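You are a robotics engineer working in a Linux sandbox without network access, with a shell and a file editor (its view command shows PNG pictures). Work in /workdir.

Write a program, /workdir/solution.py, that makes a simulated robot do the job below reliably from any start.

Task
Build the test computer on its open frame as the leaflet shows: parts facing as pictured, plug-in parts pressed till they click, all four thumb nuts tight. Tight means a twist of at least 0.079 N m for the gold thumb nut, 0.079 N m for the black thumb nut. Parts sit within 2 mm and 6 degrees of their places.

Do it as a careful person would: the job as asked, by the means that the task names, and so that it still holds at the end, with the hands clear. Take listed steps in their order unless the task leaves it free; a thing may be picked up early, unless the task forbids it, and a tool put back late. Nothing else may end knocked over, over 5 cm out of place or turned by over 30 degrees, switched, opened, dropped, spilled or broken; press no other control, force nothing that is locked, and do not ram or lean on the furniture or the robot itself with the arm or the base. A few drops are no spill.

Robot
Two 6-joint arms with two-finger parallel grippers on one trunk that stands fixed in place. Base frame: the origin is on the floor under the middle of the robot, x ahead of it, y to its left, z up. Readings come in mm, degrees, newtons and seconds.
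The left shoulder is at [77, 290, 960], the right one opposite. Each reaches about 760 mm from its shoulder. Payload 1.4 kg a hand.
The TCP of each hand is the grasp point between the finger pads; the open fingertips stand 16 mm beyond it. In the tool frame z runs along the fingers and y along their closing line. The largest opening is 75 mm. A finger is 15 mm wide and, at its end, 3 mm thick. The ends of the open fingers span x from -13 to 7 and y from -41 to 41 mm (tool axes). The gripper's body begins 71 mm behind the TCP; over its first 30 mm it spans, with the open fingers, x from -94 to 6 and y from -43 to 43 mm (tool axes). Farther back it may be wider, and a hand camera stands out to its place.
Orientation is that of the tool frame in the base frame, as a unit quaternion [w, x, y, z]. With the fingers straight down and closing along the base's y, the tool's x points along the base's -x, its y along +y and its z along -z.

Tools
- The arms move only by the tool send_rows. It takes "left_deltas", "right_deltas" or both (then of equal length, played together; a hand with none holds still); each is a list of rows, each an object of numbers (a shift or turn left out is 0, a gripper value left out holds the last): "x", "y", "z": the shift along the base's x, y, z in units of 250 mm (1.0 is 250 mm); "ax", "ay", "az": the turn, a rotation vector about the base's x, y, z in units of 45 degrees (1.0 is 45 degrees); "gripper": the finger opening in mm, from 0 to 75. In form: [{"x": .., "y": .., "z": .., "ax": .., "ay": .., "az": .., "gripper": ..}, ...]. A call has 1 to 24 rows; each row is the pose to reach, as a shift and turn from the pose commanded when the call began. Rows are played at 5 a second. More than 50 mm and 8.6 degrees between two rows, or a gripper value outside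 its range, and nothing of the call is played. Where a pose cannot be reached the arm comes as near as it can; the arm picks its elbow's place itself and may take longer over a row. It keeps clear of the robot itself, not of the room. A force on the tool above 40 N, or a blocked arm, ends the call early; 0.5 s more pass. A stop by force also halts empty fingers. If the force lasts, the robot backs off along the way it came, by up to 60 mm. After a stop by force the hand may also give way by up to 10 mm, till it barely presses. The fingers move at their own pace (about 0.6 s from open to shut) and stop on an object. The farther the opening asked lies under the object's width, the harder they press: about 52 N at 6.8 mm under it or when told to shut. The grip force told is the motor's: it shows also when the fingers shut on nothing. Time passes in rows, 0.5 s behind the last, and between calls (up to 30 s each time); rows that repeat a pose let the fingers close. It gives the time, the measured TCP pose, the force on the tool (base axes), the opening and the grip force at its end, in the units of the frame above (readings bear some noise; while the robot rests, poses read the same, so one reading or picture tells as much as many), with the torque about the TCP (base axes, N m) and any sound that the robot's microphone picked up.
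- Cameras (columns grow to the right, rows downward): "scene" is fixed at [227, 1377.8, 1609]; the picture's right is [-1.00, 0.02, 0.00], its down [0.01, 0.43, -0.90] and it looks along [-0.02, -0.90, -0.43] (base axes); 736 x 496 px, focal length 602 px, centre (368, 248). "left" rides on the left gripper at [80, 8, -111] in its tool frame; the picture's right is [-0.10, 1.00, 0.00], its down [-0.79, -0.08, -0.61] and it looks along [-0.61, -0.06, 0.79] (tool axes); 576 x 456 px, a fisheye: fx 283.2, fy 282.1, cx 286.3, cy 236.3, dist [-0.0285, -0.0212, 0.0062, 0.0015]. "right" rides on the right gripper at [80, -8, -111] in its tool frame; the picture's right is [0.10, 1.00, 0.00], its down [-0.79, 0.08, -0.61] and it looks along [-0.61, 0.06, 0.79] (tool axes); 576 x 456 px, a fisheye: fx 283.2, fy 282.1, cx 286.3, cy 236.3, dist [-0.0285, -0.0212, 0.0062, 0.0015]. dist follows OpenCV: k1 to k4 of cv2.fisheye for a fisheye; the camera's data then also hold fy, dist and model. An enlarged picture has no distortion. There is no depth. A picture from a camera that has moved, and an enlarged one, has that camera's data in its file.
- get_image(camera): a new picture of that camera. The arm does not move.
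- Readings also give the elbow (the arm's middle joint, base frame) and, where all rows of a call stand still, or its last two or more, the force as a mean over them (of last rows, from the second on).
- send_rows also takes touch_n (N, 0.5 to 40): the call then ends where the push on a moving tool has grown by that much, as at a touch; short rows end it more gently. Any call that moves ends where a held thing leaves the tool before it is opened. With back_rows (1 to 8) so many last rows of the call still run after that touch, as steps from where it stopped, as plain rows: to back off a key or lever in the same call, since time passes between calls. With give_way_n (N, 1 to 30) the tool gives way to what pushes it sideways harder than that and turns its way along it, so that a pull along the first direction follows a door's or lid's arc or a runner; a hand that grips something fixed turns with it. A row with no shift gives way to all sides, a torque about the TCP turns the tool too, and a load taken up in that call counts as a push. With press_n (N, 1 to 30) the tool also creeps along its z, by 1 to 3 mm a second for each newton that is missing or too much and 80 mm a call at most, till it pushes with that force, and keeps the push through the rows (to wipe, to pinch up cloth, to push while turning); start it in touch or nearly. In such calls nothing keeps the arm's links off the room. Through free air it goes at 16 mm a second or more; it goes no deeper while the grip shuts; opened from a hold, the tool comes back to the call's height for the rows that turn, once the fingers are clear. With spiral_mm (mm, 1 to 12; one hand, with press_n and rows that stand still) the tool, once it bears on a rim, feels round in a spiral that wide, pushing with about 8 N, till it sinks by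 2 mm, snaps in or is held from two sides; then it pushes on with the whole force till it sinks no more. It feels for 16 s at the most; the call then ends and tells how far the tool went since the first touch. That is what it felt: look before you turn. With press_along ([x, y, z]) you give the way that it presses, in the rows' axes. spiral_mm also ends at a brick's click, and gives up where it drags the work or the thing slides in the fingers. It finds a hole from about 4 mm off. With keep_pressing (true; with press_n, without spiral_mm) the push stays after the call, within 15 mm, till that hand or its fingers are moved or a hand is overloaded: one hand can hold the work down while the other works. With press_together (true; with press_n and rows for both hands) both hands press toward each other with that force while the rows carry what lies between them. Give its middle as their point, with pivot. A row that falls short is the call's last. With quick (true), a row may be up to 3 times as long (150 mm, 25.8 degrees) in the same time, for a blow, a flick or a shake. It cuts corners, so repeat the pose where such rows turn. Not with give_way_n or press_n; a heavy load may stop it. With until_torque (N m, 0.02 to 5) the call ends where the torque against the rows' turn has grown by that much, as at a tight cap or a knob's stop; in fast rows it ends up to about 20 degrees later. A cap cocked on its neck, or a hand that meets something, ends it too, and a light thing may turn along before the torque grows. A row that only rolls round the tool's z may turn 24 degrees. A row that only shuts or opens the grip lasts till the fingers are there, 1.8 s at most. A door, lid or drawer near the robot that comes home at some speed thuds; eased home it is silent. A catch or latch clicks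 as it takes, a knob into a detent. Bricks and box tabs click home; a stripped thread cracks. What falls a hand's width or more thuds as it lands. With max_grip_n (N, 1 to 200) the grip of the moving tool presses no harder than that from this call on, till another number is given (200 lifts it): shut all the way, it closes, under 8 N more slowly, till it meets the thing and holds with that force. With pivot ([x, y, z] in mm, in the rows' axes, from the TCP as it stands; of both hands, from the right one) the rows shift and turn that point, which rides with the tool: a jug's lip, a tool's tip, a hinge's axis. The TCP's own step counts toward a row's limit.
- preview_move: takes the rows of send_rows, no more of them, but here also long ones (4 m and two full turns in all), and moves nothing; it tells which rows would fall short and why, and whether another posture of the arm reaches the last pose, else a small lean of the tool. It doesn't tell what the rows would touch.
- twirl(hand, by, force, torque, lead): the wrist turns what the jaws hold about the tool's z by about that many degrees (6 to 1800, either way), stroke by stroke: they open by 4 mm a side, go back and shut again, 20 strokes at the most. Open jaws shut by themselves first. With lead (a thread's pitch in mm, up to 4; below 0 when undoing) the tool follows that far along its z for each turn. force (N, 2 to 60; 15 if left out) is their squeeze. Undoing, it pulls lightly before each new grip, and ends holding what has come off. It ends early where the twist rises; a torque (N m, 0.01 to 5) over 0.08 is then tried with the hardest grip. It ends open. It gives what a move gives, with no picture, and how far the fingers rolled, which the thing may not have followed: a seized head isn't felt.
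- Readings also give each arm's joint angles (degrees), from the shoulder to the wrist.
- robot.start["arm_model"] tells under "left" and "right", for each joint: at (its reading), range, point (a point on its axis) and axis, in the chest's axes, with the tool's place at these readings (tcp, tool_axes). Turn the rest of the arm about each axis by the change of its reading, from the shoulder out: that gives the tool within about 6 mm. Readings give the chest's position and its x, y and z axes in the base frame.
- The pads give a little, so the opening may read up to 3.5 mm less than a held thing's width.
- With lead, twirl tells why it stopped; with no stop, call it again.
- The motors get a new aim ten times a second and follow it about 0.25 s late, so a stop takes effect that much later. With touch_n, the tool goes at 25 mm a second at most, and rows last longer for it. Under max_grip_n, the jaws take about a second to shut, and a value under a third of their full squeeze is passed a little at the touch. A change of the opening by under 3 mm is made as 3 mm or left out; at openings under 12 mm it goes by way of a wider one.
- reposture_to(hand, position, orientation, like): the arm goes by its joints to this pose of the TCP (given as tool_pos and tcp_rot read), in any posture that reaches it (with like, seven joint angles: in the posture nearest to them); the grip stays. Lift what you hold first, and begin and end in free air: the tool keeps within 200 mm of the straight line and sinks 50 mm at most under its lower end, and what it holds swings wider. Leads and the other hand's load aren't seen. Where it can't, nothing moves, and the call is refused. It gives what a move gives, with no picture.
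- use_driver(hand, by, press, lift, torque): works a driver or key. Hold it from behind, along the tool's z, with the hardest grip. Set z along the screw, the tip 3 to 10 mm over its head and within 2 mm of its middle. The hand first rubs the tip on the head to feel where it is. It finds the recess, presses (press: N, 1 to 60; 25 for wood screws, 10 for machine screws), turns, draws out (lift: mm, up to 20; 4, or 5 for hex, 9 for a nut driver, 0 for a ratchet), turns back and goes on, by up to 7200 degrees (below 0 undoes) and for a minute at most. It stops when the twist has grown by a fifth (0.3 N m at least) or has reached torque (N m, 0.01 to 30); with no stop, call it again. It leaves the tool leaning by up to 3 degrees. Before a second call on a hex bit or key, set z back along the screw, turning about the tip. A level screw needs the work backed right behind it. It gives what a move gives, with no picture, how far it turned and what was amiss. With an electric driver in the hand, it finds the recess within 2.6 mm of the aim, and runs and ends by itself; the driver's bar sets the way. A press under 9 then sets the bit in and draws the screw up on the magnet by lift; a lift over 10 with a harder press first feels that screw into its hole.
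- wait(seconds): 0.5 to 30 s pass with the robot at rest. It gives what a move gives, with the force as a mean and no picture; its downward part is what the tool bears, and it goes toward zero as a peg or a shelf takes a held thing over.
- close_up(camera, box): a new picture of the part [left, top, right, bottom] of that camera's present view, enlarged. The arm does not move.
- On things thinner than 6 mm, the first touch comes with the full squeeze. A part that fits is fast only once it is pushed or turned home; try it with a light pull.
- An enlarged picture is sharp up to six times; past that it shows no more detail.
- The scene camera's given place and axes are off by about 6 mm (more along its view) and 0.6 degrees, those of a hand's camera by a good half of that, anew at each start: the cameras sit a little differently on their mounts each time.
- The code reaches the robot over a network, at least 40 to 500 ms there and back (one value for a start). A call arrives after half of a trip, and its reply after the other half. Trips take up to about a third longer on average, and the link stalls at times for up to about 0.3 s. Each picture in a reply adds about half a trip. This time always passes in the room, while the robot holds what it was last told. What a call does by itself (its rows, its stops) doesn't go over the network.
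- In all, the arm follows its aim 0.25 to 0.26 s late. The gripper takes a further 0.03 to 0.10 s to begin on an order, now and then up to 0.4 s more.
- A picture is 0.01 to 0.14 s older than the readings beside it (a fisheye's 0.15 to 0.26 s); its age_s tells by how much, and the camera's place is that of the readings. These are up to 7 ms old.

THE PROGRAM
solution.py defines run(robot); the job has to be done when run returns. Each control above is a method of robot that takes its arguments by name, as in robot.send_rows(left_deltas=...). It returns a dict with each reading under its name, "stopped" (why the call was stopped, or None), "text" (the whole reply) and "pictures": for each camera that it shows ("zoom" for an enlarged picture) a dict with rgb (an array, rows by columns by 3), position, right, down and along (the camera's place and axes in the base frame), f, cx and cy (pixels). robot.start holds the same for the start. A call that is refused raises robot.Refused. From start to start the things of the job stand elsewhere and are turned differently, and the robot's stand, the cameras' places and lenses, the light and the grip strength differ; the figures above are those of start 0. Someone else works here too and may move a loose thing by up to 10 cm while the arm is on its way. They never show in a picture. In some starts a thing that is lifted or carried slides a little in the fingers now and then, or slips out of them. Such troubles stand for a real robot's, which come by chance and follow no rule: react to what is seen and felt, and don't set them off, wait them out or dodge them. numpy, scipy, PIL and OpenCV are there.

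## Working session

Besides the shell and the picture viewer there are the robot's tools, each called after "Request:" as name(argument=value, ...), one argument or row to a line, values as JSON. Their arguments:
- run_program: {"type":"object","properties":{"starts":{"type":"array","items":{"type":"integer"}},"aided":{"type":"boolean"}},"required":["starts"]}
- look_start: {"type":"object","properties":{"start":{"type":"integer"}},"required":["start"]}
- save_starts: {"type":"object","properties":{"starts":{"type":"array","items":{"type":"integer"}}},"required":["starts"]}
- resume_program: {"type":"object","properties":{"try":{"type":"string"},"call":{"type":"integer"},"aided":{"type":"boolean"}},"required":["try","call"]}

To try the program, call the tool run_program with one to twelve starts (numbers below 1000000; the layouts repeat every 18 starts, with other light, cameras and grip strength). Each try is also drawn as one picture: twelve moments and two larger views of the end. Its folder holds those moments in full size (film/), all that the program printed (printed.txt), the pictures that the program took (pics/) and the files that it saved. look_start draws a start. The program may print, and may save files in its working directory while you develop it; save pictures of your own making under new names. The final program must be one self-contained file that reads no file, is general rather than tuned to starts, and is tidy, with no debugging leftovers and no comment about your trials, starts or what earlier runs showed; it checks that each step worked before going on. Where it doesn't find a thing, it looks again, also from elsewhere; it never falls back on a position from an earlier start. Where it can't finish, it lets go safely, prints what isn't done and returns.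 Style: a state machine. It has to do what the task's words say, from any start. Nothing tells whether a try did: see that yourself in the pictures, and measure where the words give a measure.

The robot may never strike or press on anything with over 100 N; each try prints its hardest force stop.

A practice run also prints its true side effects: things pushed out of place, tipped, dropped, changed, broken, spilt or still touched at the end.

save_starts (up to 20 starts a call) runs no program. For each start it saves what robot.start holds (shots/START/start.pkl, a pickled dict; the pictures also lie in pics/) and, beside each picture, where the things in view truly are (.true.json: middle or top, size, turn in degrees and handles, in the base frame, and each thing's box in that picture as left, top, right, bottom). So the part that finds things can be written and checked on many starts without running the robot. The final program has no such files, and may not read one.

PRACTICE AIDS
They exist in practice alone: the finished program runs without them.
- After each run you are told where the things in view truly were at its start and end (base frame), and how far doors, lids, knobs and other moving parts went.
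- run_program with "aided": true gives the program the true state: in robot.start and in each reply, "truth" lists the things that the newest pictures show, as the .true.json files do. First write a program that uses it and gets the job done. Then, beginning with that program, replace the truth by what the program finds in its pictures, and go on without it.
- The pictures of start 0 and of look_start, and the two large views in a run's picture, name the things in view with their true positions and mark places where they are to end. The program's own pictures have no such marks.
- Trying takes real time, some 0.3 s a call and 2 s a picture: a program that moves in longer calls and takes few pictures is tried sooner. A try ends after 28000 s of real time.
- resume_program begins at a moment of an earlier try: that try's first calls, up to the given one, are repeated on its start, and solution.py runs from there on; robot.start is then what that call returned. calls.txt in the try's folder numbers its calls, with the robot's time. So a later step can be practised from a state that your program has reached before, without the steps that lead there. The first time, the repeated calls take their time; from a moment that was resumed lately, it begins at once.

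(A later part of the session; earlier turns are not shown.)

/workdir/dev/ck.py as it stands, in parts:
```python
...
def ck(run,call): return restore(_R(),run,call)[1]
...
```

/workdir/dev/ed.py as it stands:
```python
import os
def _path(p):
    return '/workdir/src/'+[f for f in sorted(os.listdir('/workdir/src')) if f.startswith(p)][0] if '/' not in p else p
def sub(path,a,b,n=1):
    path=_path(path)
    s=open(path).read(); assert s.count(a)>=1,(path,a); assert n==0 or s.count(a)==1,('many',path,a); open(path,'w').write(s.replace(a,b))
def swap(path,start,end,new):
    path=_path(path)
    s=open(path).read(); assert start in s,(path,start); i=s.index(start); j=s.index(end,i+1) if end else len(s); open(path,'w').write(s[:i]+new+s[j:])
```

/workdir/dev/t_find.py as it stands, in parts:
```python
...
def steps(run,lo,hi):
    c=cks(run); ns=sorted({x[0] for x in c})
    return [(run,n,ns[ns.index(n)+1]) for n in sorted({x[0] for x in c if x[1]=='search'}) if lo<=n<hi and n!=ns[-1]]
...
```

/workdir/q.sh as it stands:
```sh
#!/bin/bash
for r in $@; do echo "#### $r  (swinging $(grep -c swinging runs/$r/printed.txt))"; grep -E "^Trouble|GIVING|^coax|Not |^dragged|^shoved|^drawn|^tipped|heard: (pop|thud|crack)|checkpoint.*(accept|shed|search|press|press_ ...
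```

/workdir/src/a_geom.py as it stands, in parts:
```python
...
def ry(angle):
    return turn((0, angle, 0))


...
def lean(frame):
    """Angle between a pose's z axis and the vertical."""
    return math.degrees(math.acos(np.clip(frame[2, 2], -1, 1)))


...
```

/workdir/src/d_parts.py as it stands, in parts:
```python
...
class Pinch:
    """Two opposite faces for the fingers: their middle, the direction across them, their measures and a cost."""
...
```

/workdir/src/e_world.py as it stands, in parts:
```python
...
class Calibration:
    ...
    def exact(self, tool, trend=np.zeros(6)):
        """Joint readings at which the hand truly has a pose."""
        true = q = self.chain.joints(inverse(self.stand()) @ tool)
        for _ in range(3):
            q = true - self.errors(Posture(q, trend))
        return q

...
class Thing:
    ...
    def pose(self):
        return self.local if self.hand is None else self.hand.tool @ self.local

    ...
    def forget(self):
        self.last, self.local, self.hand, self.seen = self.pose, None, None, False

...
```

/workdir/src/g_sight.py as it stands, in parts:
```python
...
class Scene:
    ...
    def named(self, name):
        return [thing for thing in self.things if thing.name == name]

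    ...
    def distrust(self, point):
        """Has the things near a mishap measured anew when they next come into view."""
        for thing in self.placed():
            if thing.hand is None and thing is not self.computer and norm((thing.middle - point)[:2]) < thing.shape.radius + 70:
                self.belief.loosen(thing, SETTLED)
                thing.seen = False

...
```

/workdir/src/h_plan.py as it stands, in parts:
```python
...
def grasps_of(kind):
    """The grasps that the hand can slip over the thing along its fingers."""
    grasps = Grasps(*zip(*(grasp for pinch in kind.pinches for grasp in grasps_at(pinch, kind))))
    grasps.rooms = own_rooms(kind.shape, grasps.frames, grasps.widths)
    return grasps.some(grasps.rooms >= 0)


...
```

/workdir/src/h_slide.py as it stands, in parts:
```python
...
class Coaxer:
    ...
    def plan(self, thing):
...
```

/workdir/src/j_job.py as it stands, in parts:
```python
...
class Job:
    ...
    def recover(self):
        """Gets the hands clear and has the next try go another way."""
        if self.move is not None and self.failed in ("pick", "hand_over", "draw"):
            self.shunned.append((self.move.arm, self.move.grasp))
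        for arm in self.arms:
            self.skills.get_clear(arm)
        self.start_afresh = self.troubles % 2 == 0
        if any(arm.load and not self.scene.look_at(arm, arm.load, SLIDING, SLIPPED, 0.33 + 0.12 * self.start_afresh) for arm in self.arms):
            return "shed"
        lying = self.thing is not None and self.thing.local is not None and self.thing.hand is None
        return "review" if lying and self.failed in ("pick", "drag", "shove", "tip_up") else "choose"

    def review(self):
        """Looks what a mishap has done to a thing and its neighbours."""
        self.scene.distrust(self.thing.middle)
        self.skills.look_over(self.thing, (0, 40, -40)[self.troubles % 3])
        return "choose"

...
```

```bash
cd /workdir && cat > /tmp/ed1.py <<'EOF'
exec(open('/workdir/dev/ed.py').read())
sub('j_job','''("pick", "drag", "shove", "tip_up") else "choose"''','''("pick", "drag", "shove", "tip_up", "make_room") else "choose"''')
sub('j_job','''        """Looks what a mishap has done to a thing and its neighbours."""
        self.scene.distrust(self.thing.middle)
''','''        """Looks what a mishap has done to a thing and its neighbours. A small thing that nothing fits is made out afresh."""
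        self.scene.distrust(self.thing.middle)
        if self.failed == "make_room" and self.thing.shape.radius < 20:
            self.thing.forget()
''')
EOF
python3 /tmp/ed1.py; sed -n 1,330p src/h_plan.py
```

```text
# ------------------------------------------------------------------ clearance

def sheet(corners, step):
    """Points spread over a quadrilateral."""
    a, b, c, d = np.array(corners, float)
    rows = np.linspace(0, 1, math.ceil(max(norm(d - a), norm(c - b)) / step) + 1)
    ends = [(a + share * (d - a), b + share * (c - b)) for share in rows]
    return np.vstack([np.linspace(first, last, math.ceil(norm(last - first) / step) + 1) for first, last in ends])


def skin(solid, step):
    """Points spread over the sides of a solid."""
    under, over = np.split(solid.corners, 2)
    sides = [(under[k - 1], under[k], over[k], over[k - 1]) for k in range(len(under))]
    points = np.vstack([sheet(side, step) for side in sides + ([under, over] if len(under) == 4 else [])])
    return points[spaced(points, range(len(points)), step / 2, len(points))]


class Glove:
    """Points on a shut hand, with the way each moves as it opens and the extra margin that it needs."""

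    def __init__(self):
        groups = []
        for side in (1, -1):
            for k, (first, second) in enumerate(zip(FINGER_LEVELS, FINGER_LEVELS[1:])):
                for face in (2, 3):
                    corners = [(x, side * ring[face], ring[0]) for ring, xs in ((first, (first[1], 6.6)), (second, (6.6, second[1])))
                               for x in xs]
                    groups.append((sheet(corners, 5.0 + 5 * k), side, k * (face - 2)))
            groups.append((sheet([(x, side * 25, z) for x, z in ((-94, -52), (7, -52), (7, -66), (-94, -66))], 14), side, 2))
        groups += [(skin(solid, 20.0), 0, 3) for solid in hand_body()]
        self.points = np.vstack([points for points, _, _ in groups])
        self.sides = np.concatenate([np.full(len(points), side) for points, side, _ in groups])
        self.extras = np.concatenate([np.full(len(points), extra) for points, _, extra in groups])
        self.few = np.unique(np.r_[ConvexHull(self.points + np.outer(self.sides, (0, 15, 0))).vertices])
        self.basis = np.c_[self.points, np.ones(len(self.points)), self.sides / 2].T.astype(np.float32)

    def at(self, tools, openings, chosen=slice(None)):
        frames = np.concatenate([tools[:, :3], tools[:, :3, 1:2] * openings[:, None, None]], 2, dtype=np.float32)
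        basis = self.basis[:, chosen]
        return (frames.reshape(-1, 5) @ basis).reshape(len(tools), 3, basis.shape[1]).swapaxes(1, 2)


GLOVE = Glove()


class Relief:
    """The heights of a scene on a millimetre grid, widened by growing margins."""

    CORNER, SIZE = np.array([150, -750]), np.array([850, 1500])
    WIDER, HIGHER = (1, 3, 5, 8, 12, 17), np.array([0.6, 1.0, 1.2, 4.0, 8.0, 12.0])
    GAPS = np.array([2.7, 4.7, 6.7])

    def __init__(self, things, base=None):
        self.plain = np.full(self.SIZE, BENCH_TOP - 200, np.float32) if base is None else base.plain.copy()
        for shape, frame in things:
            for solid in shape.solids:
                self.stamp(solid, frame)

    def maps(self):
        maps, heights = [], self.plain
        for step in range(1, self.WIDER[-1] + 1):
            heights = cv2.dilate(heights, cv2.getStructuringElement(cv2.MORPH_RECT if step % 2 else cv2.MORPH_CROSS, (3, 3)))
            if step in self.WIDER:
                maps.append(heights + np.float32(self.HIGHER[len(maps)]))
        return np.stack(maps)

    def stamp(self, solid, frame):
        corners = apply(frame, solid.corners)[:, :2] - self.CORNER
        low, high = (np.clip(limit, 0, self.SIZE).astype(int) for limit in (corners.min(0), corners.max(0) + 2))
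        normals = solid.normals @ frame[:3, :3].T
        offsets = solid.offsets + normals @ frame[:3, 3] + 0.5 * np.hypot(normals[:, 0], normals[:, 1])
        x, y = (np.arange(a, b) + corner for a, b, corner in zip(low, high, self.CORNER))
        rise = np.where(np.abs(normals[:, 2]) < 1e-5, 1e-5, normals[:, 2])
        bounds = (offsets - np.multiply.outer(x, normals[:, 0])[:, None] - np.multiply.outer(y, normals[:, 1])) / rise
        top, bottom = bounds[..., rise > 0].min(-1), bounds[..., rise < 0].max(-1)
        patch = self.plain[low[0]:high[0], low[1]:high[1]]
        np.maximum(patch, np.where(top >= bottom, top, -np.inf), out=patch)

    @classmethod
    def cells(cls, points):
        x, y = (np.clip(points[..., k] + float(0.5 - cls.CORNER[k]), 0, float(cls.SIZE[k] - 1)).astype(np.int32) for k in (0, 1))
        return x * int(cls.SIZE[1]) + y

    def spaces(self, low, high):
        """For each cell, the distance to the nearest one whose height over the bench lies outside a range."""
        inside = (self.plain > BENCH_TOP + low) & (self.plain < BENCH_TOP + high)
        return cv2.distanceTransform(inside.astype(np.uint8), cv2.DIST_L2, 5)

    def heights(self, points):
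        return self.plain.take(self.cells(points))

    def lowered(self, kind, frames, ray):
        """Poses moved along a ray until they touch the ground."""
        frames, points = frames.copy(), placed(frames, kind.skin)
        for way in (ray / ray[2], ray / ray[2], UP):
            shifts = np.outer((self.heights(points) - points[..., 2]).max(1), way)
            frames[:, :3, 3] += shifts
            points += shifts[:, None]
        return frames

    def clear(self, points, margins):
        layers = np.minimum(margins, len(self.WIDER) - 1).astype(np.int32) * self.plain.size
        return (points[..., 2] >= self.maps.take(self.cells(points) + layers)).all(-1)

    def under(self, motors):
        """Whether it stays below the wrist's housings."""
        points = motors[..., None, :] + np.array([(16, 0, -23), (-16, 0, -23), (0, 16, -23), (0, -16, -23)])
        return (points[..., 2] >= self.maps[-1].take(self.cells(points))).all((-1, -2))

    def room(self, tools, widths, grades=3):
        """For each hand pose, the widest of the finger gaps that is clear from above; -1 for none."""
        room, left = np.full(len(tools), -1), np.arange(len(tools))
        for grade, finger_gap in enumerate(self.GAPS[:grades]):
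            for chosen in (GLOVE.few, slice(None)):
                fits = [self.clear(GLOVE.at(tools[part], np.minimum(widths[part] + 2 * finger_gap, 75), chosen),
                                   GLOVE.extras[chosen] + grade) for part in np.array_split(left, len(left) // 300 + 1)]
                left = left[np.concatenate(fits)]
            room[left] = grade
        return room


# --------------------------------------------------------------------- grasps

STAND_OFF = 55.0


def backed(distance):
    """The step of a hand back along its fingers."""
    return pose((0, 0, -distance))


class Grasps:
    """Tool poses in a thing's own frame, with the widths that the fingers meet, a cost and the widest finger gap for each."""

    def __init__(self, frames, widths, costs, rooms=None):
        self.frames, self.widths, self.costs = np.array(frames), np.array(widths, float), np.array(costs, float)
        self.rooms = np.full(len(self.costs), 2) if rooms is None else np.array(rooms)

    def some(self, chosen):
        return Grasps(self.frames[chosen], self.widths[chosen], self.costs[chosen], self.rooms[chosen])


def grasps_at(pinch, kind):
    """Frame, width and cost of the ways to put the pads on two faces."""
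    face, half = pinch.face, pinch.size / 2
    pad = np.array([(x, z) for z in np.arange(0.5, 27, 1.0) for x in np.arange(6.1, -5.9 - 0.87 * z, -1.0)])
    anchors = [np.zeros(2)] + [sign * half * axis * 0.7 for axis in np.eye(2)[half > 26] for sign in (1, -1)]
    for anchor, angle in itertools.product(anchors, np.radians(np.arange(0, 360, 15))):
        way = np.array([math.sin(angle), -math.cos(angle)])
        behind = (half + np.sign(way) * anchor) / (np.abs(way) + 1e-9)
        entry = int(behind[1] <= behind[0])
        for bite, flip in itertools.product(pinch.bites, (1, -1)):
            axes = np.c_[np.cross(flip * pinch.across, way @ face), flip * pinch.across, way @ face]
            tip = anchor + way * ((bite - 6.3 * abs(way[1 - entry])) / abs(way[entry]) - behind[entry])
            touching = tip + np.outer(pad[:, 0], face @ axes[:, 0]) - np.outer(pad[:, 1], way)
            touching = touching[(np.abs(touching) <= half).all(1)]
            if bite < pinch.size[entry] + 3 and len(touching) >= 30:
                arm = norm(face @ (kind.centre - pinch.middle) - touching.mean(0))
                cost = (36 + 0.12 * arm * min(kind.weight, 4.0) + 0.5 * arm) / math.sqrt(min(len(touching), 300)) - 2.0
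                yield pose(pinch.middle + (tip - TIP * way) @ face, axes), pinch.width, cost + pinch.cost


def own_rooms(shape, frames, widths):
    """For each grasp, the widest of the finger gaps with which the hand slips over a shape; -1 for none."""
    rooms = np.full(len(frames), -1)
    for grade, finger_gap in enumerate(Relief.GAPS):
        good = np.flatnonzero(rooms == grade - 1)
        for back in (0, 12, 26, 45):
            points = GLOVE.at(frames[good] @ backed(back), np.minimum(widths[good] + 2 * finger_gap, 75))
            owner, spot = np.nonzero(((points > shape.low - 8) & (points < shape.high + 8)).all(-1))
            touch = [shape.distance(points[owner[part], spot[part]]) < 0.4 + 2.0 * GLOVE.extras[spot[part]]
                     for part in np.array_split(np.arange(len(owner)), len(owner) // 5000 + 1)]
            good = np.delete(good, owner[np.concatenate(touch)])
        rooms[good] = grade
    return rooms


@functools.lru_cache(maxsize=None)
def grasps_of(kind):
    """The grasps that the hand can slip over the thing along its fingers."""
    grasps = Grasps(*zip(*(grasp for pinch in kind.pinches for grasp in grasps_at(pinch, kind))))
    grasps.rooms = own_rooms(kind.shape, grasps.frames, grasps.widths)
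    return grasps.some(grasps.rooms >= 0)


def one_grasp(kind, frame, width):
    return Grasps([frame], [width], [0.0], np.maximum(own_rooms(kind.shape, frame[None], np.array([width])), 0))


def crowding(grasps):
    """For all pairs of grasps, a cost for the two hands' closeness; infinite where they would meet."""
    grid, corner, step = hand_field()
    result, extras = np.zeros((len(grasps.frames),) * 2), GLOVE.extras[::3]
    points = GLOVE.at(grasps.frames, grasps.widths + 14, slice(None, None, 3))
    for k, (frame, width) in enumerate(zip(grasps.frames, grasps.widths)):
        local = apply(inverse(frame), points)
        local[..., 1] = np.abs(local[..., 1]) - (width / 2 + 7) * (local[..., 2] > -66)
        cells = np.clip(np.rint((local - corner) / step), 0, np.array(grid.shape) - 1).astype(int)
        spare = grid[tuple(np.moveaxis(cells, -1, 0))] - 7.0 - 3.0 * extras
        result[k] = np.where(spare.min(1) > 0, np.maximum(16.0 - spare[:, extras == 3].min(1), 0) / 5, np.inf)
    return result + result.T


@functools.lru_cache(maxsize=None)
def hand_field():
    """Distances from a shut hand on a grid."""
    corner, step = np.array([-140.0, -60.0, -240.0]), 4.0
    cells = np.stack(np.meshgrid(np.arange(72), np.arange(40), np.arange(76), indexing="ij"), -1)
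    shape = hand_shape(0.0)
    return np.array([shape.distance(corner + step * layer.reshape(-1, 3)) for layer in cells]).reshape(72, 40, 76), corner, step


# ---------------------------------------------------------------------- routes

SHALLOWER = np.array([0.0, 1.5, 3.0])


class Move:
    """What to do next with a thing: the arm, its grasp, the thing's pose and the opening to come or go with."""

    def __init__(self, action, arm, grasp, width, place, opening, cost, shift=None):
        self.action, self.arm, self.grasp, self.width = action, arm, grasp, width
        self.place, self.opening, self.cost, self.shift = place, opening, cost, shift


def towed(thing, point, shift, steps=6):
    """The poses of a thing on the bench while one of its points is moved along."""
    frames, frame, gyration = [], thing.pose, 0.57 * thing.shape.radius
    for k in range(steps):
        arm = (point + k * shift / steps - apply(frame, thing.kind.centre)) * (1, 1, 0)
        swing = math.degrees(np.cross(arm, shift / steps)[2] / (arm @ arm + gyration ** 2))
        frame = shifted(turned_about(frame, point + k * shift / steps, rz(swing)), shift / steps)
        frames.append(frame)
    return np.array(frames)


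def lies_flat(fan):
    return abs(fan.pose[2, 0]) > 0.7


def off_trunk(tools):
    """Whether the wrist and the camera keep away from the robot's body."""
    return (placed(tools, np.array([-WRIST_TO_TCP, (95.0, 0.0, -120.0)]))[..., 0] > (170, 200)).all(-1)


class Planner:
    """Finds the cheapest way to bring a thing to a goal, regrasping it on the bench or in the air where needed."""

    REGRASP, HANDOVER = 12.0, 10.0

    def __init__(self, scene):
        self.scene, self.arms = scene, scene.arms

    def reach_costs(self, arm, tools, relief):
        """How awkward tool poses are for an arm; infinite where it can't take them."""
        q = arm.calibration.roughly(tools)
        room = leeway(q)
        good = (room > 1.0) & off_trunk(tools)
        good[good] = relief.under(arm.chain.motors(tools[good], q[good]))
        return np.where(good, 16.0 / (np.maximum(room, 0) + 2.0) + (np.maximum(60.0 - q[..., 2], 0) / 14) ** 2, np.inf)

    def standing_costs(self, grasps, places, relief, upright=1.0, care=1.0, steep=0.4):
        """Cost and finger room for each place, arm and grasp, for a thing that is taken or left from above."""
        tools = places[:, None] @ grasps.frames
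        costs = np.full((len(places), 2, len(grasps.frames)), np.inf)
        where = np.nonzero(tools[..., 2, 2] < -steep)
        tools = tools[where]
        above = tools.copy()
        above[:, 2, 3] += 25.0
        spare = np.array([arm.calibration.leeway(above) for arm in self.arms])
        reach = np.where(spare > -2, [self.reach_costs(arm, tools, relief) for arm in self.arms] + 0.4 * np.maximum(4 - spare, 0), np.inf)
        room = np.full(len(tools), -1)
        useful = np.isfinite(reach).any(0)
        room[useful] = np.minimum(relief.room(tools[useful], grasps.widths[where[1]][useful]), grasps.rooms[where[1]][useful])
        tilt = np.degrees(np.arccos(-np.maximum(tools[:, 2, 2], -1)))
        costs[where[0], :, where[1]] = (care * reach + np.array([2.5, 0.8, 0.0, np.inf])[room] + upright * (tilt / 35) ** 2
                                        + (upright - 1) * (tilt / 35) ** 4).T
        rooms = np.zeros((len(places), len(grasps.frames)), int)
        rooms[where] = room
        return costs, rooms

    def taking_costs(self, grasps, places, relief, whole):
        """The same for a hand that comes and goes along its fingers. whole: the scene with the thing itself."""
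        costs, rooms = self.standing_costs(grasps, places, relief, steep=0.12)
        place, index = np.nonzero(np.isfinite(costs).any(1))
        tools = places[place] @ grasps.frames[index] @ backed(STAND_OFF)
        free = (whole.room(tools, grasps.widths[index] + 2 * Relief.GAPS[rooms[place, index]], 1) >= 0) & off_trunk(tools)
        q = np.array([arm.calibration.roughly(tools) for arm in self.arms])
        free = free & (leeway(drawn_in(q)) > 0) & (q[..., 2] > STRAIGHT + 3.0)
        costs[place, :, index] += np.where(free, 0.3 * np.maximum(LEAST_BEND - q[..., 2], 0.0), np.inf).T
        return costs, rooms

    def free_spots(self, relief, radius, banned=None):
        """Bare places on the mat and the trays with room for a thing: some near each arm and some near both."""
        heights = relief.plain if banned is None else np.maximum(relief.plain, banned.plain)
        space = sum(cv2.distanceTransform((np.abs(heights - floor) < 1.0).astype(np.uint8), cv2.DIST_L2, 5)[::10, ::10]
                    for floor in (BENCH_TOP, BENCH_TOP + 4.0))
        inland = relief.spaces(-1.0, np.inf)[::10, ::10]
        cells = np.argwhere((space > radius + 10) & (inland > radius + 24))
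        points = np.c_[cells * 10 + Relief.CORNER, heights[::10, ::10][tuple(cells.T)]]
        distances = [np.linalg.norm(points[:, :2] - arm.chain.base[:2], axis=1) for arm in self.arms]
        roominess = (3.0 * np.minimum(space - radius, 35) + 1.5 * np.minimum(inland - radius, 130))[tuple(cells.T)]
        chosen = [spaced(points, np.argsort(1.5 * np.abs(distance - 380) - roominess + 0.25 * np.abs(points[:, 1])), 60.0, count)
                  for distance, count in zip([*distances, np.maximum(*distances)], (4, 4, 3))]
        return points[np.unique(np.concatenate(chosen)).astype(int)]

    def bench_places(self, kind, relief, rests, banned=None):
        spots = self.free_spots(relief, 0.8 * kind.shape.radius, banned)
        return np.array([pose(spot, rz(yaw)) @ rest for spot in spots for rest in rests for yaw in range(0, 360, 45)]).reshape(-1, 4, 4)

    def air_places(self, kind):
        count = 400
        random = np.random.default_rng(1)
        places = np.tile(np.eye(4), (count, 1, 1))
        places[:, :3, :3] = Rotation.random(count, random_state=1).as_matrix()
        middles = random.uniform((370, -50, 935), (470, 50, 965), (count, 3))
        places[:, :3, 3] = middles - places[:, :3, :3] @ kind.shape.middle
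        return places

    def air_costs(self, grasps, places, relief):
        """Cost for each place, arm and grasp of holding a thing in the air with the hand on its own side."""
        tools = places[:, None] @ grasps.frames
        costs = np.full((len(places), 2, len(grasps.frames)), np.inf)
        for k, arm in enumerate(self.arms):
            where = np.nonzero((tools[..., 2, 2] < -0.15) & (arm.chain.mirror * tools[..., 1, 2] < -0.1))
            back = tools[where] @ backed(STAND_OFF)
```

```bash
cd /workdir && cat /tmp/e1.py; cat dev/ck.py
```

```text
exec(open('/workdir/dev/ck.py').read())
np.set_printoptions(precision=0,suppress=True,linewidth=200)
L=open('/workdir/runs/064_start38/printed.txt').read()
for c in (715,752,771,821):
    job=ck('064_start38',c); t=job.thing; t0=time.time()
    co=Coaxer(job.planner); m=co.plan(t)
    relief=job.scene.relief(t); here=job.scene.grounded(t); chart=Chart(t,relief,job.arms)
    goal=co.handy_place(t,here,here,relief,chart)
    s=''
    if m:
        tool=t.pose@m.grasp; s='%s c%.0f p%.0f roll%.0f yaw%.0f tipz %.0f shift %s J3 %.0f'%(m.action,m.cost,180-lean(tool),math.degrees(math.atan2(tool[2,1],-tool[2,0])),math.degrees(math.atan2(tool[1,2],tool[0,2])),apply(tool,SHUT_TIPS)[:,2].min()-740,m.shift,m.arm.calibration.exact(tool)[2])
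    print(c,t.middle,lean(t.pose),'goal',goal,s,'%.1fs'%(time.time()-t0))
# offline checkpoint loading: exec(open('dev/ck.py').read()); job=ck('037',171)
import glob,sys,pickle
exec(''.join(open(f).read() for f in sorted(glob.glob('/workdir/src/*.py'))))
exec(open('/workdir/dev/trace.py').read()); exec(open('/workdir/dev/harness.py').read()); TR['dir']='/tmp'
class _R: start={}; Refused=type('Refused',(Exception,),{})
def ck(run,call): return restore(_R(),run,call)[1]
exec(open('/workdir/dev/tools.py').read())
import json
def loadpic(run,name):
    d=json.load(open('/workdir/runs/%s/pics/%s.json'%(run,name))); d['rgb']=np.array(Image.open('/workdir/runs/%s/pics/%s.png'%(run,name)).convert('RGB')); return d
def pics(run): return sorted((os.path.basename(f)[:-5] for f in glob.glob('/workdir/runs/%s/pics/*.json'%run) if 'true' not in f),key=lambda n:int(n.split('_')[0]))
```

```bash
cd /workdir && sed -n 330,553p src/h_plan.py; ls runs/064_start38/ | head -80 | tr '\n' ' '
```

```text
            back = tools[where] @ backed(STAND_OFF)
            costs[where[0], k, where[1]] = np.where((arm.calibration.leeway(back) > 3) & off_trunk(back),
                                                    self.reach_costs(arm, tools[where], relief) + 1.0 + back[:, 2, 2], np.inf)
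        return costs

    def jostling(self, side, own, others):
        """For all pairs of poses of one hand and of the other, a cost for the closeness of their cameras and wrist motors."""
        bulges = [np.concatenate([placed(tools, arm.calibration.mount[None, :3, 3]),
                                  arm.chain.motors(tools, arm.calibration.roughly(tools))[:, :2]], axis=1).reshape(-1, 3)
                  for arm, tools in ((self.arms[side], own), (self.arms[1 - side], others))]
        apart = cdist(*bulges).reshape(len(own), 3, len(others), 3).min((1, 3))
        return np.where(apart > 60.0, np.maximum(80.0 - apart, 0.0) / 5, np.inf)

    def plan(self, thing, goal, shunned=()):
        """The next move for a thing on the bench or in a hand, or None."""
        grasps = grasps_of(thing.kind)
        if thing.hand is None:
            thing.square_up()
            start, rooms = self.taking_costs(grasps, self.scene.grounded(thing)[None], self.scene.relief(thing), self.scene.relief())
            start = start[0] + grasps.costs + self.penalties(grasps, shunned)
        else:
            held = [one_grasp(thing.kind, inverse(thing.local) @ backed(back), thing.width) for back in SHALLOWER]
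            grasps = Grasps(*(np.concatenate([getattr(each, field) for each in (*held, grasps)]) for field in vars(grasps)))
            grasps.costs[:len(held)] = np.inf
            start = np.full((2, len(grasps.frames)), np.inf)
            start[self.arms.index(thing.hand), :len(held)] = SHALLOWER ** 2
        if not np.isfinite(start).any():
            return None
        stations = [("deliver", *goal.options(self, thing, grasps))]
        ahead = {"deliver": stations[0][2]}
        if (start + ahead["deliver"].min(0, initial=np.inf)).min() > start.min() + goal.good_enough:
            stations += self.detours(thing, grasps, start, ahead, shunned)
        totals = [ahead[action] + start for action, *_ in stations]
        choice = int(np.argmin([total.min(initial=np.inf) for total in totals]))
        if not np.isfinite(totals[choice]).any():
            return None
        action, places, _, leaving = stations[choice]
        place, side, index = np.unravel_index(totals[choice].argmin(), totals[choice].shape)
        cost, width = totals[choice].min(), grasps.widths[index]
        if thing.hand is None:
            return Move("pick", self.arms[side], grasps.frames[index], width, thing.pose, width + 2 * Relief.GAPS[rooms[0, index]], cost)
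        if action == "hand_over":
            index = leaving[place, side, index]
            width = grasps.widths[index]
            return Move(action, self.arms[1 - side], grasps.frames[index], width, places[place], width + 16, cost)
        return Move(action, self.arms[side], grasps.frames[index], width, places[place], width + 2 * Relief.GAPS[leaving[place, index]], cost)

    def penalties(self, grasps, shunned):
        """Makes grasps dearer that are like ones that have failed."""
        result = np.zeros((2, len(grasps.frames)))
        for arm, frame in shunned:
            near = np.linalg.norm(grasps.frames[:, :3, 3] - frame[:3, 3], axis=1) < 12
            result[self.arms.index(arm)] += 3.0 * (near & (np.einsum("kij,ij->k", grasps.frames[:, :3, :3], frame[:3, :3]) > 2.9))
        return result

    def detours(self, thing, grasps, start, ahead, shunned):
        """Adds the costs to the goal by way of the bench and of the other hand."""
        kind, relief = thing.kind, self.scene.relief(thing)
        taking = grasps.costs + self.penalties(grasps, shunned)
        firm, leaning = kind.stands
        spots = self.bench_places(kind, relief, firm + leaning)
        standing, rooms = self.taking_costs(grasps, spots, relief, relief)
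        after = np.arange(len(spots)).reshape(-1, len(firm + leaning), 8)
        after[:, len(firm):] = after[:, :1]
        meetings = self.air_places(kind)
        holding = self.air_costs(grasps, meetings, relief) if kind.shape.radius > 25 else np.zeros((0, 2, len(grasps.frames)))
        partners = np.zeros(holding.shape, int)
        crowded = crowding(grasps) if len(holding) else None
        value = ahead["deliver"].min(0, initial=np.inf)
        for _ in range(4):
            ahead["put_down"] = standing + (standing + taking + value).min((1, 2), keepdims=True)[after.ravel()] + self.REGRASP
            ahead["hand_over"] = np.full(holding.shape, np.inf)
            for place, side in itertools.product(range(len(holding)), (0, 1)):
                onward = holding[place, 1 - side] + taking[1 - side] + value[1 - side]
                givers, takers = np.flatnonzero(np.isfinite(holding[place, side])), np.flatnonzero(np.isfinite(onward))
                if len(givers) and len(takers):
                    pairs = crowded[np.ix_(givers, takers)] + onward[takers]
                    pairs += self.jostling(side, meetings[place] @ grasps.frames[givers], meetings[place] @ grasps.frames[takers])
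                    ahead["hand_over"][place, side, givers] = holding[place, side, givers] + pairs.min(1) + self.HANDOVER
                    partners[place, side, givers] = takers[pairs.argmin(1)]
            value = np.min([costs.min(0, initial=np.inf) for costs in ahead.values()], axis=0)
            if np.isfinite(start + value).any():
                break
        return [("put_down", spots, standing, rooms), ("hand_over", meetings, holding, partners)]

    def prod(self, thing, place, attempt):
        """For pressing on top of a part that stands in a place: the arm, its pose on the part, the opening and the point of touch."""
        size, crown = np.ptp(thing.shape.corners, axis=0)[:2], thing.kind.crown
        along, across = np.eye(3)[np.argsort(-size)]
        touches, points = [], []
        tilts = [np.eye(3), *(turn(axis * angle) for axis in (along, across) for angle in range(-40, 41, 5) if angle)]
        for tilt, closing in itertools.product(tilts, (along, -along, across, -across)):
            axes = tilt @ np.c_[np.cross(closing, -UP), closing, -UP]
            touching = SHUT_TIPS[SHUT_TIPS @ axes[2] < (SHUT_TIPS @ axes[2]).min() + 0.1]
            spread = size.max() > 40 and abs(axes[:, 1] @ along) > 0.999
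            narrowing = (size.min() < 20 < size.max() / 2) * (12.5 - np.ptp(touching @ axes.T @ across))
            points.append(crown - 0.45 * narrowing * np.sign(crown @ across) * across)
            touches.append((pose(points[-1] - axes @ touching.mean(0), axes), 0.35 * size.max() * spread,
                            narrowing * (0.2 + 0.1 * norm(crown[:2]))))
        touches, met = Grasps(*zip(*touches)), shifted(place, apply(thing.pose - place, crown))
        costs = self.standing_costs(touches, raised(met, 5.0)[None], self.scene.relief(), 3.0)[0][0] + touches.costs
        if not np.isfinite(costs).any():
            raise Trouble(f"the top of the {thing.name} is out of reach")
        for side, index in np.argwhere(np.isfinite(costs)):
            arm, frame = self.arms[side], touches.frames[index]
            strength = arm.strength(arm.calibration.exact(place @ frame), apply(inverse(frame), points[index]))
            costs[side, index] += max((36.0 + 4 * attempt) / strength - 1.0, 0.0) * 9.0 * (1 + attempt)
        side, index = np.unravel_index(costs.argmin(), costs.shape)
        return self.arms[side], touches.frames[index], touches.widths[index], points[index]

    def vantage(self, arm, thing, point, axis):
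        """The way to a pose from which an idle hand's camera sees a point of a thing about along an axis, or None."""
        holder, mount, lens, relief = self.arms[arm is self.arms[0]], arm.calibration.mount, arm.lens, self.scene.relief()
        hands = [hand_axes(yaw, pitch) for yaw in range(-150, 151, 15) for pitch in (-5, 10, 25)]
        tools = np.array([pose(point - axes @ apply(mount, (0, 0, far)), axes) for axes in hands for far in (240, 290, 340)])
        eyes, points = tools @ mount, GLOVE.at(tools, np.full(len(tools), 75.0))
        costs = self.reach_costs(arm, tools, relief) + np.linalg.norm(eyes[:, :3, 3] - point, axis=1) / 100
        costs -= 8 * np.abs(eyes[:, :3, 2] @ axis)
        apart = (placed(tools, -WRIST_TO_TCP[None])[:, 0, 1] - apply(holder.tool, -WRIST_TO_TCP)[1]) * arm.chain.mirror
        costs[(apart < 115) | (eyes[:, 0, 3] < 230) | ~relief.clear(points, np.full(points.shape[1], 5))] = np.inf
        postures = (holder.goal + holder.yielding(holder.goal, -25.0 * UP, np.zeros(3)), holder.goal,
                    within_range(holder.calibration.exact(raised(holder.tool, 80.0))))
        busy = np.vstack([holder.chain.bones(q) for q in postures])
        for k in np.flatnonzero(np.isfinite(costs)):
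            costs[k] += np.inf if cdist(busy, arm.chain.bones(arm.calibration.roughly(tools[k]))).min() < 122.0 else 0.0
        rated = []
        for k in np.argsort(costs)[:min(np.isfinite(costs).sum(), 30)]:
            if min(hand_shape(75.0).distance(apply(inverse(raised(holder.tool, up)), points[k, ::2])).min() for up in (-25, 25, 75)) > 20:
                lens.eye = eyes[k]
                rated.append((costs[k] - 8 * self.scene.exposure(lens, thing), k))
        for _, k in sorted(rated)[:3]:
            with contextlib.suppress(Trouble):
                return self.way(arm, arm.calibration.exact(tools[k]))

    # ---- drawing the frame nearer

    def berth(self):
        """Where the frame is handiest: between the trays, near the bench's edge, toward the left arm."""
        bench, frame = self.scene.bench.pose, self.scene.computer.pose
        square = rz(wrap(heading(bench) - heading(frame), 90)) @ frame[:3, :3]
        reach = np.abs(self.scene.computer.kind.shape.corners @ (bench[:3, :3].T @ square).T).max(0)
        x = max(BENCH_X[0] + reach[0] + 6.0, apply(inverse(bench), (430, 0, 0))[0])
        right, left = RACK_AT[1] + 120 + reach[1], -104 - reach[1]
        return pose(apply(bench, (x, max(left - 18.0, (left + right) / 2), 0)), square)

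    @staticmethod
    def remoteness(frame, berth):
        away = (frame - berth)[:2, 3]
        return math.hypot(away[0], 0.6 * away[1]) + 1.2 * max(gap(frame, berth)[1] - 3.0, 0.0)

    def lane(self, berth, margin):
        """A block over the ground that the frame covers on its way."""
        corners = np.vstack([apply(frame, self.scene.computer.kind.shape.corners) for frame in (self.scene.computer.pose, berth)])
        corners = np.vstack([corners[:, :2] + margin * rz(angle)[:2, 0] for angle in range(0, 360, 45)])
        return Shape([prism(corners[ConvexHull(corners).vertices], (BENCH_TOP - 10, BENCH_TOP + 200), None, sharp=False)])

    def reserved(self):
        """The strip beside the rack, if a flat fan is yet to be tipped up there."""
        strip = Shape([box((-130, 130), (-250, -100), (0, 100), None, pose(RACK_AT), sharp=False)])
        return [(strip, self.scene.bench.pose) for fan in self.scene.named("fan") if fan.local is not None and lies_flat(fan)]

    def pull(self, berth):
        """The pull at a stud that brings the frame nearest to its berth, or None."""
        computer, relief = self.scene.computer, self.scene.relief(self.scene.computer)
        rim = sheet([(-103, -123, 0), (103, -123, 0), (103, 123, 0), (-103, 123, 0)], 4.0)
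        feet = oblong((-94, 94), (-112, 112), 0)
        grasps = grasps_of(computer.kind)
        standing, _ = self.standing_costs(grasps, computer.pose[None], self.scene.relief())

        def distance(frame):
            return self.remoteness(frame, berth)

        pulls = []
        for stud, length, angle in itertools.product(STUDS, (15, 25, 35, 50, 65), range(0, 360, 15)):
            shift = length * rz(angle)[:, 0]
            frames = towed(computer, apply(computer.pose, (*stud, 0)), shift)
            if (distance(frames[-1]) < distance(computer.pose) - 6 and relief.heights(placed(frames[1:], rim)).max() < BENCH_TOP + 1
                    and relief.heights(placed(frames, feet)).min() > BENCH_TOP - 1):
                own = np.linalg.norm(grasps.frames[:, :2, 3] - stud, axis=1) < 40
                ends = np.array([shifted(tool, shift) for tool in computer.pose @ grasps.frames])
                costs = standing[0] + grasps.costs + [np.where(own, self.reach_costs(arm, ends, relief), np.inf) for arm in self.arms]
                side, k = np.unravel_index(costs.argmin(), costs.shape)
                cost = distance(frames[-1]) + costs.min()
                pulls.append(Move("draw", self.arms[side], grasps.frames[k], grasps.widths[k], frames[-1], 22.0, cost, shift))
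        return min((move for move in pulls if np.isfinite(move.cost)), key=lambda move: move.cost, default=None)

    # ---- ways through the air

    def lifted(self, arm, q, height, aside):
        """Joint positions on the way up to a height, as far as the joints allow, and out from beside the other hand."""
        tool = arm.calibration.tool(Posture(q, np.zeros(6)))
        near = gap(tool, self.arms[arm is self.arms[0]].tool)[0] < 220
        shift = np.array([0.0, near * aside * arm.chain.mirror, max(height - tool[2, 3], 0.0)])
        return [q] if norm(shift) < 2 else [q, *arm.line(tool, shifted(tool, shift))]

    def passes(self, arm, first, last, relief):
        """Whether the hand and its load get from one posture to another with room to spare."""
        count = math.ceil(np.abs(last - first).max() / 1.5) + 1
        path = np.linspace(first, last, count + 1)
        tools = np.array([arm.calibration.tool(Posture(q, np.zeros(6))) for q in path])
        points = GLOVE.at(tools, np.full(len(tools), arm.opening))
        if arm.load is not None:
            points = np.concatenate([points, placed(tools @ arm.load.local, arm.load.kind.skin)], axis=1)
        if not (relief.clear(points, np.full(points.shape[1], 5)) & relief.under(arm.chain.motors(tools, path))).all():
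            return False
        other = self.arms[arm is self.arms[0]]
        obstacles = [(hand_shape(75.0), other.tool)] + ([(other.load.shape, other.load.pose)] if other.load else [])
        for shape, frame in obstacles:
            local = apply(inverse(frame), points[:, ::2].reshape(-1, 3))
            local = local[np.linalg.norm(local - shape.middle, axis=1) < shape.radius + 12]
            if len(local) and shape.distance(local).min() < 6.0:
                return False
        return True

    def way(self, arm, q):
        """Joint positions that lead to q: up, across and down."""
        relief = self.scene.relief()
        for aside, height in itertools.product((0, 60, 130), BENCH_TOP + np.r_[40:160:20, 160:330:35]):
            rise, fall = self.lifted(arm, arm.goal, height, aside), self.lifted(arm, q, height, aside)
            for between in ([], [arm.resting]):
                stops = [rise[-1], *between, fall[-1]]
                if (not between or height > BENCH_TOP + 220) and all(self.passes(arm, a, b, relief) for a, b in zip(stops, stops[1:])):
                    return rise[1:] + between + fall[::-1]
        raise Trouble(f"no free way for the {arm.side} arm")
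calls.txt ck0000.pkl ck0000.txt ck0078.pkl ck0078.txt ck0088.pkl ck0088.txt ck0096.pkl ck0096.txt ck0102.pkl ck0102.txt ck0105.pkl ck0105.txt ck0109.pkl ck0109.txt ck0115.pkl ck0115.txt ck0121.pkl ck0121.txt ck0125.pkl ck0125.txt ck0129.pkl ck0129.txt ck0135.pkl ck0135.txt ck0138.pkl ck0138.txt ck0143.pkl ck0143.txt ck0146.pkl ck0146.txt ck0150.pkl ck0150.txt ck0161.pkl ck0161.txt ck0168.pkl ck0168.txt ck0177.pkl ck0177.txt ck0185.pkl ck0185.txt ck0195.pkl ck0195.txt ck0203.pkl ck0203.txt ck0213.pkl ck0213.txt ck0221.pkl ck0221.txt ck0236.pkl ck0236.txt ck0251.pkl ck0251.txt ck0265.pkl ck0265.txt ck0268.pkl ck0268.txt ck0277.pkl ck0277.txt ck0284.pkl ck0284.txt ck0296.pkl ck0296.txt ck0303.pkl ck0303.txt ck0313.pkl ck0313.txt ck0327.pkl ck0327.txt ck0335.pkl ck0335.txt ck0344.pkl ck0344.txt ck0364.pkl ck0364.txt ck0367.pkl ck0367.txt ck0379.pkl ck0379.txt ck0392.pkl 
```

```bash
cd /workdir && cat > /tmp/e3.py <<'EOF'
exec(open('/workdir/dev/ck.py').read())
np.set_printoptions(precision=1,suppress=True,linewidth=200)
for leans in ((0,3),(0,3,6),(0,3,5),(0,3,6,9)):
  for c in (268,284,303):
    job=ck('064_start38',c); t=job.scene.named('mainboard')[0]
    t.kind.pinches=[Pinch((-53.5, 0, 3.5), ry(-lean)[:, 0], 27.3, 50, 7, (6.0 - 0.15 * lean,), ry(-lean)[:, 2], 5.0 * lean) for lean in leans]
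    grasps_of.cache_clear()
    g=grasps_of(t.kind)
    m=job.planner.plan(t,job.steps[0],job.shunned)
    s=''
    if m:
        tool=t.pose@m.grasp; s='%s %s c%.0f tilt %.0f q %s grasp y %s'%(m.action,m.arm.side,m.cost,180-lean(tool),m.arm.calibration.exact(tool),m.grasp[:3,1]*57.3)
    print(leans,c,len(g.frames),t.pose[:3,3],s)
EOF
OMP_NUM_THREADS=1 python3 /tmp/e3.py; ./q.sh 064_start38 | head -30
```

```text
(0, 3) 268 22 [616.4 263.1 761.5] 
(0, 3) 284 22 [616.5 263.  761.5] 
(0, 3) 303 22 [616.6 263.  761.5] 
(0, 3, 6) 268 22 [616.4 263.1 761.5] 
(0, 3, 6) 284 22 [616.5 263.  761.5] 
(0, 3, 6) 303 22 [616.6 263.  761.5] 
(0, 3, 5) 268 22 [616.4 263.1 761.5] 
(0, 3, 5) 284 22 [616.5 263.  761.5] 
(0, 3, 5) 303 22 [616.6 263.  761.5] 
(0, 3, 6, 9) 268 22 [616.4 263.1 761.5] 
(0, 3, 6, 9) 284 22 [616.5 263.  761.5] 
(0, 3, 6, 9) 303 22 [616.6 263.  761.5] 
#### 064_start38  (swinging 19)
(14 searches) 
  drawn [-45.96 -45.96   0.  ] [-47.44 -52.61   2.66] (70.84530525874202, 1.829004391575733) [ 7.4  3.7 -9.6] 8.2
  drawn [-56.29  32.5    0.  ] [-63.25  29.47  -0.  ] (69.60460255276828, 1.4310938496207901) [ 6.7 -6.8 -6. ] 8.2
  drawn [-33.81   9.06   0.  ] [-50.25   5.46   1.33] (49.77178834196179, 4.3778424801579146) [ 7.6 -4.3 -8.8] 8.2
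367 accept mainboard t=662; 421 accept gold nut t=818; 472 accept gold nut t=962; 495 accept processor t=1009; 535 accept contact frame t=1097; 567 accept heat sink t=1161; 628 accept black nut t=1324; (19 searches) 
  coax black nut drag left -21.35 0.0 [-46.46  51.4    0.  ] [714.98 265.01 740.01]
  dragged [-46.46  51.4    0.  ] [-59.39  49.32 -13.24] [ 2.  -1.6  0.5]
(6 searches) 
  coax black nut drag left -18.59 0.0 [-47.94  33.51   0.  ] [714.85 245.01 739.87]
  dragged [-47.94  33.51   0.  ] [-55.22  29.23 -12.42] [ 3.7 -1.5  2. ]
(1 searches) 
  coax black nut drag left -20.43 0.0 [-48.62  54.24   0.  ] [714.92 265.11 740.99]
  dragged [-48.62  54.24   0.  ] [-54.43  48.79 -12.23] [ 2.9 -2.3  1.1]
(11 searches) 
  coax black nut drag left -19.88 0.0 [-49.73  54.18   0.  ] [714.9  264.99 739.65]
  dragged [-49.73  54.18   0.  ] [-57.24  51.05 -11.78] [ 2.3 -2.1  1.7]
(1 searches) 
  Trouble in 'make_room': the black nut cannot be got hold of
  Trouble in 'make_room': the black nut cannot be got hold of
  Trouble in 'make_room': the black nut cannot be got hold of
  Trouble in 'make_room': the black nut cannot be got hold of
  Trouble in 'make_room': the black nut cannot be got hold of
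  Trouble in 'make_room': the black nut cannot be got hold of
  Trouble in 'make_room': the black nut cannot be got hold of
  Trouble in 'make_room': the black nut cannot be got hold of
  !!!! GIVING UP black nut
878 accept power module t=1845; 911 accept memory t=1915; 942 accept memory t=1974; 982 press cooler t=2073; 997 accept cooler t=2101; 1041 press fan t=2211; 1058 accept fan t=2248; 1126 accept button t=2390; 1162 accept drive t=2456; 1195 press card t=2531; 1216 press card t=2575; 1234 accept card t=2606; 
  END calls 1235 t 2611.0 real 3271 cpu 365
```

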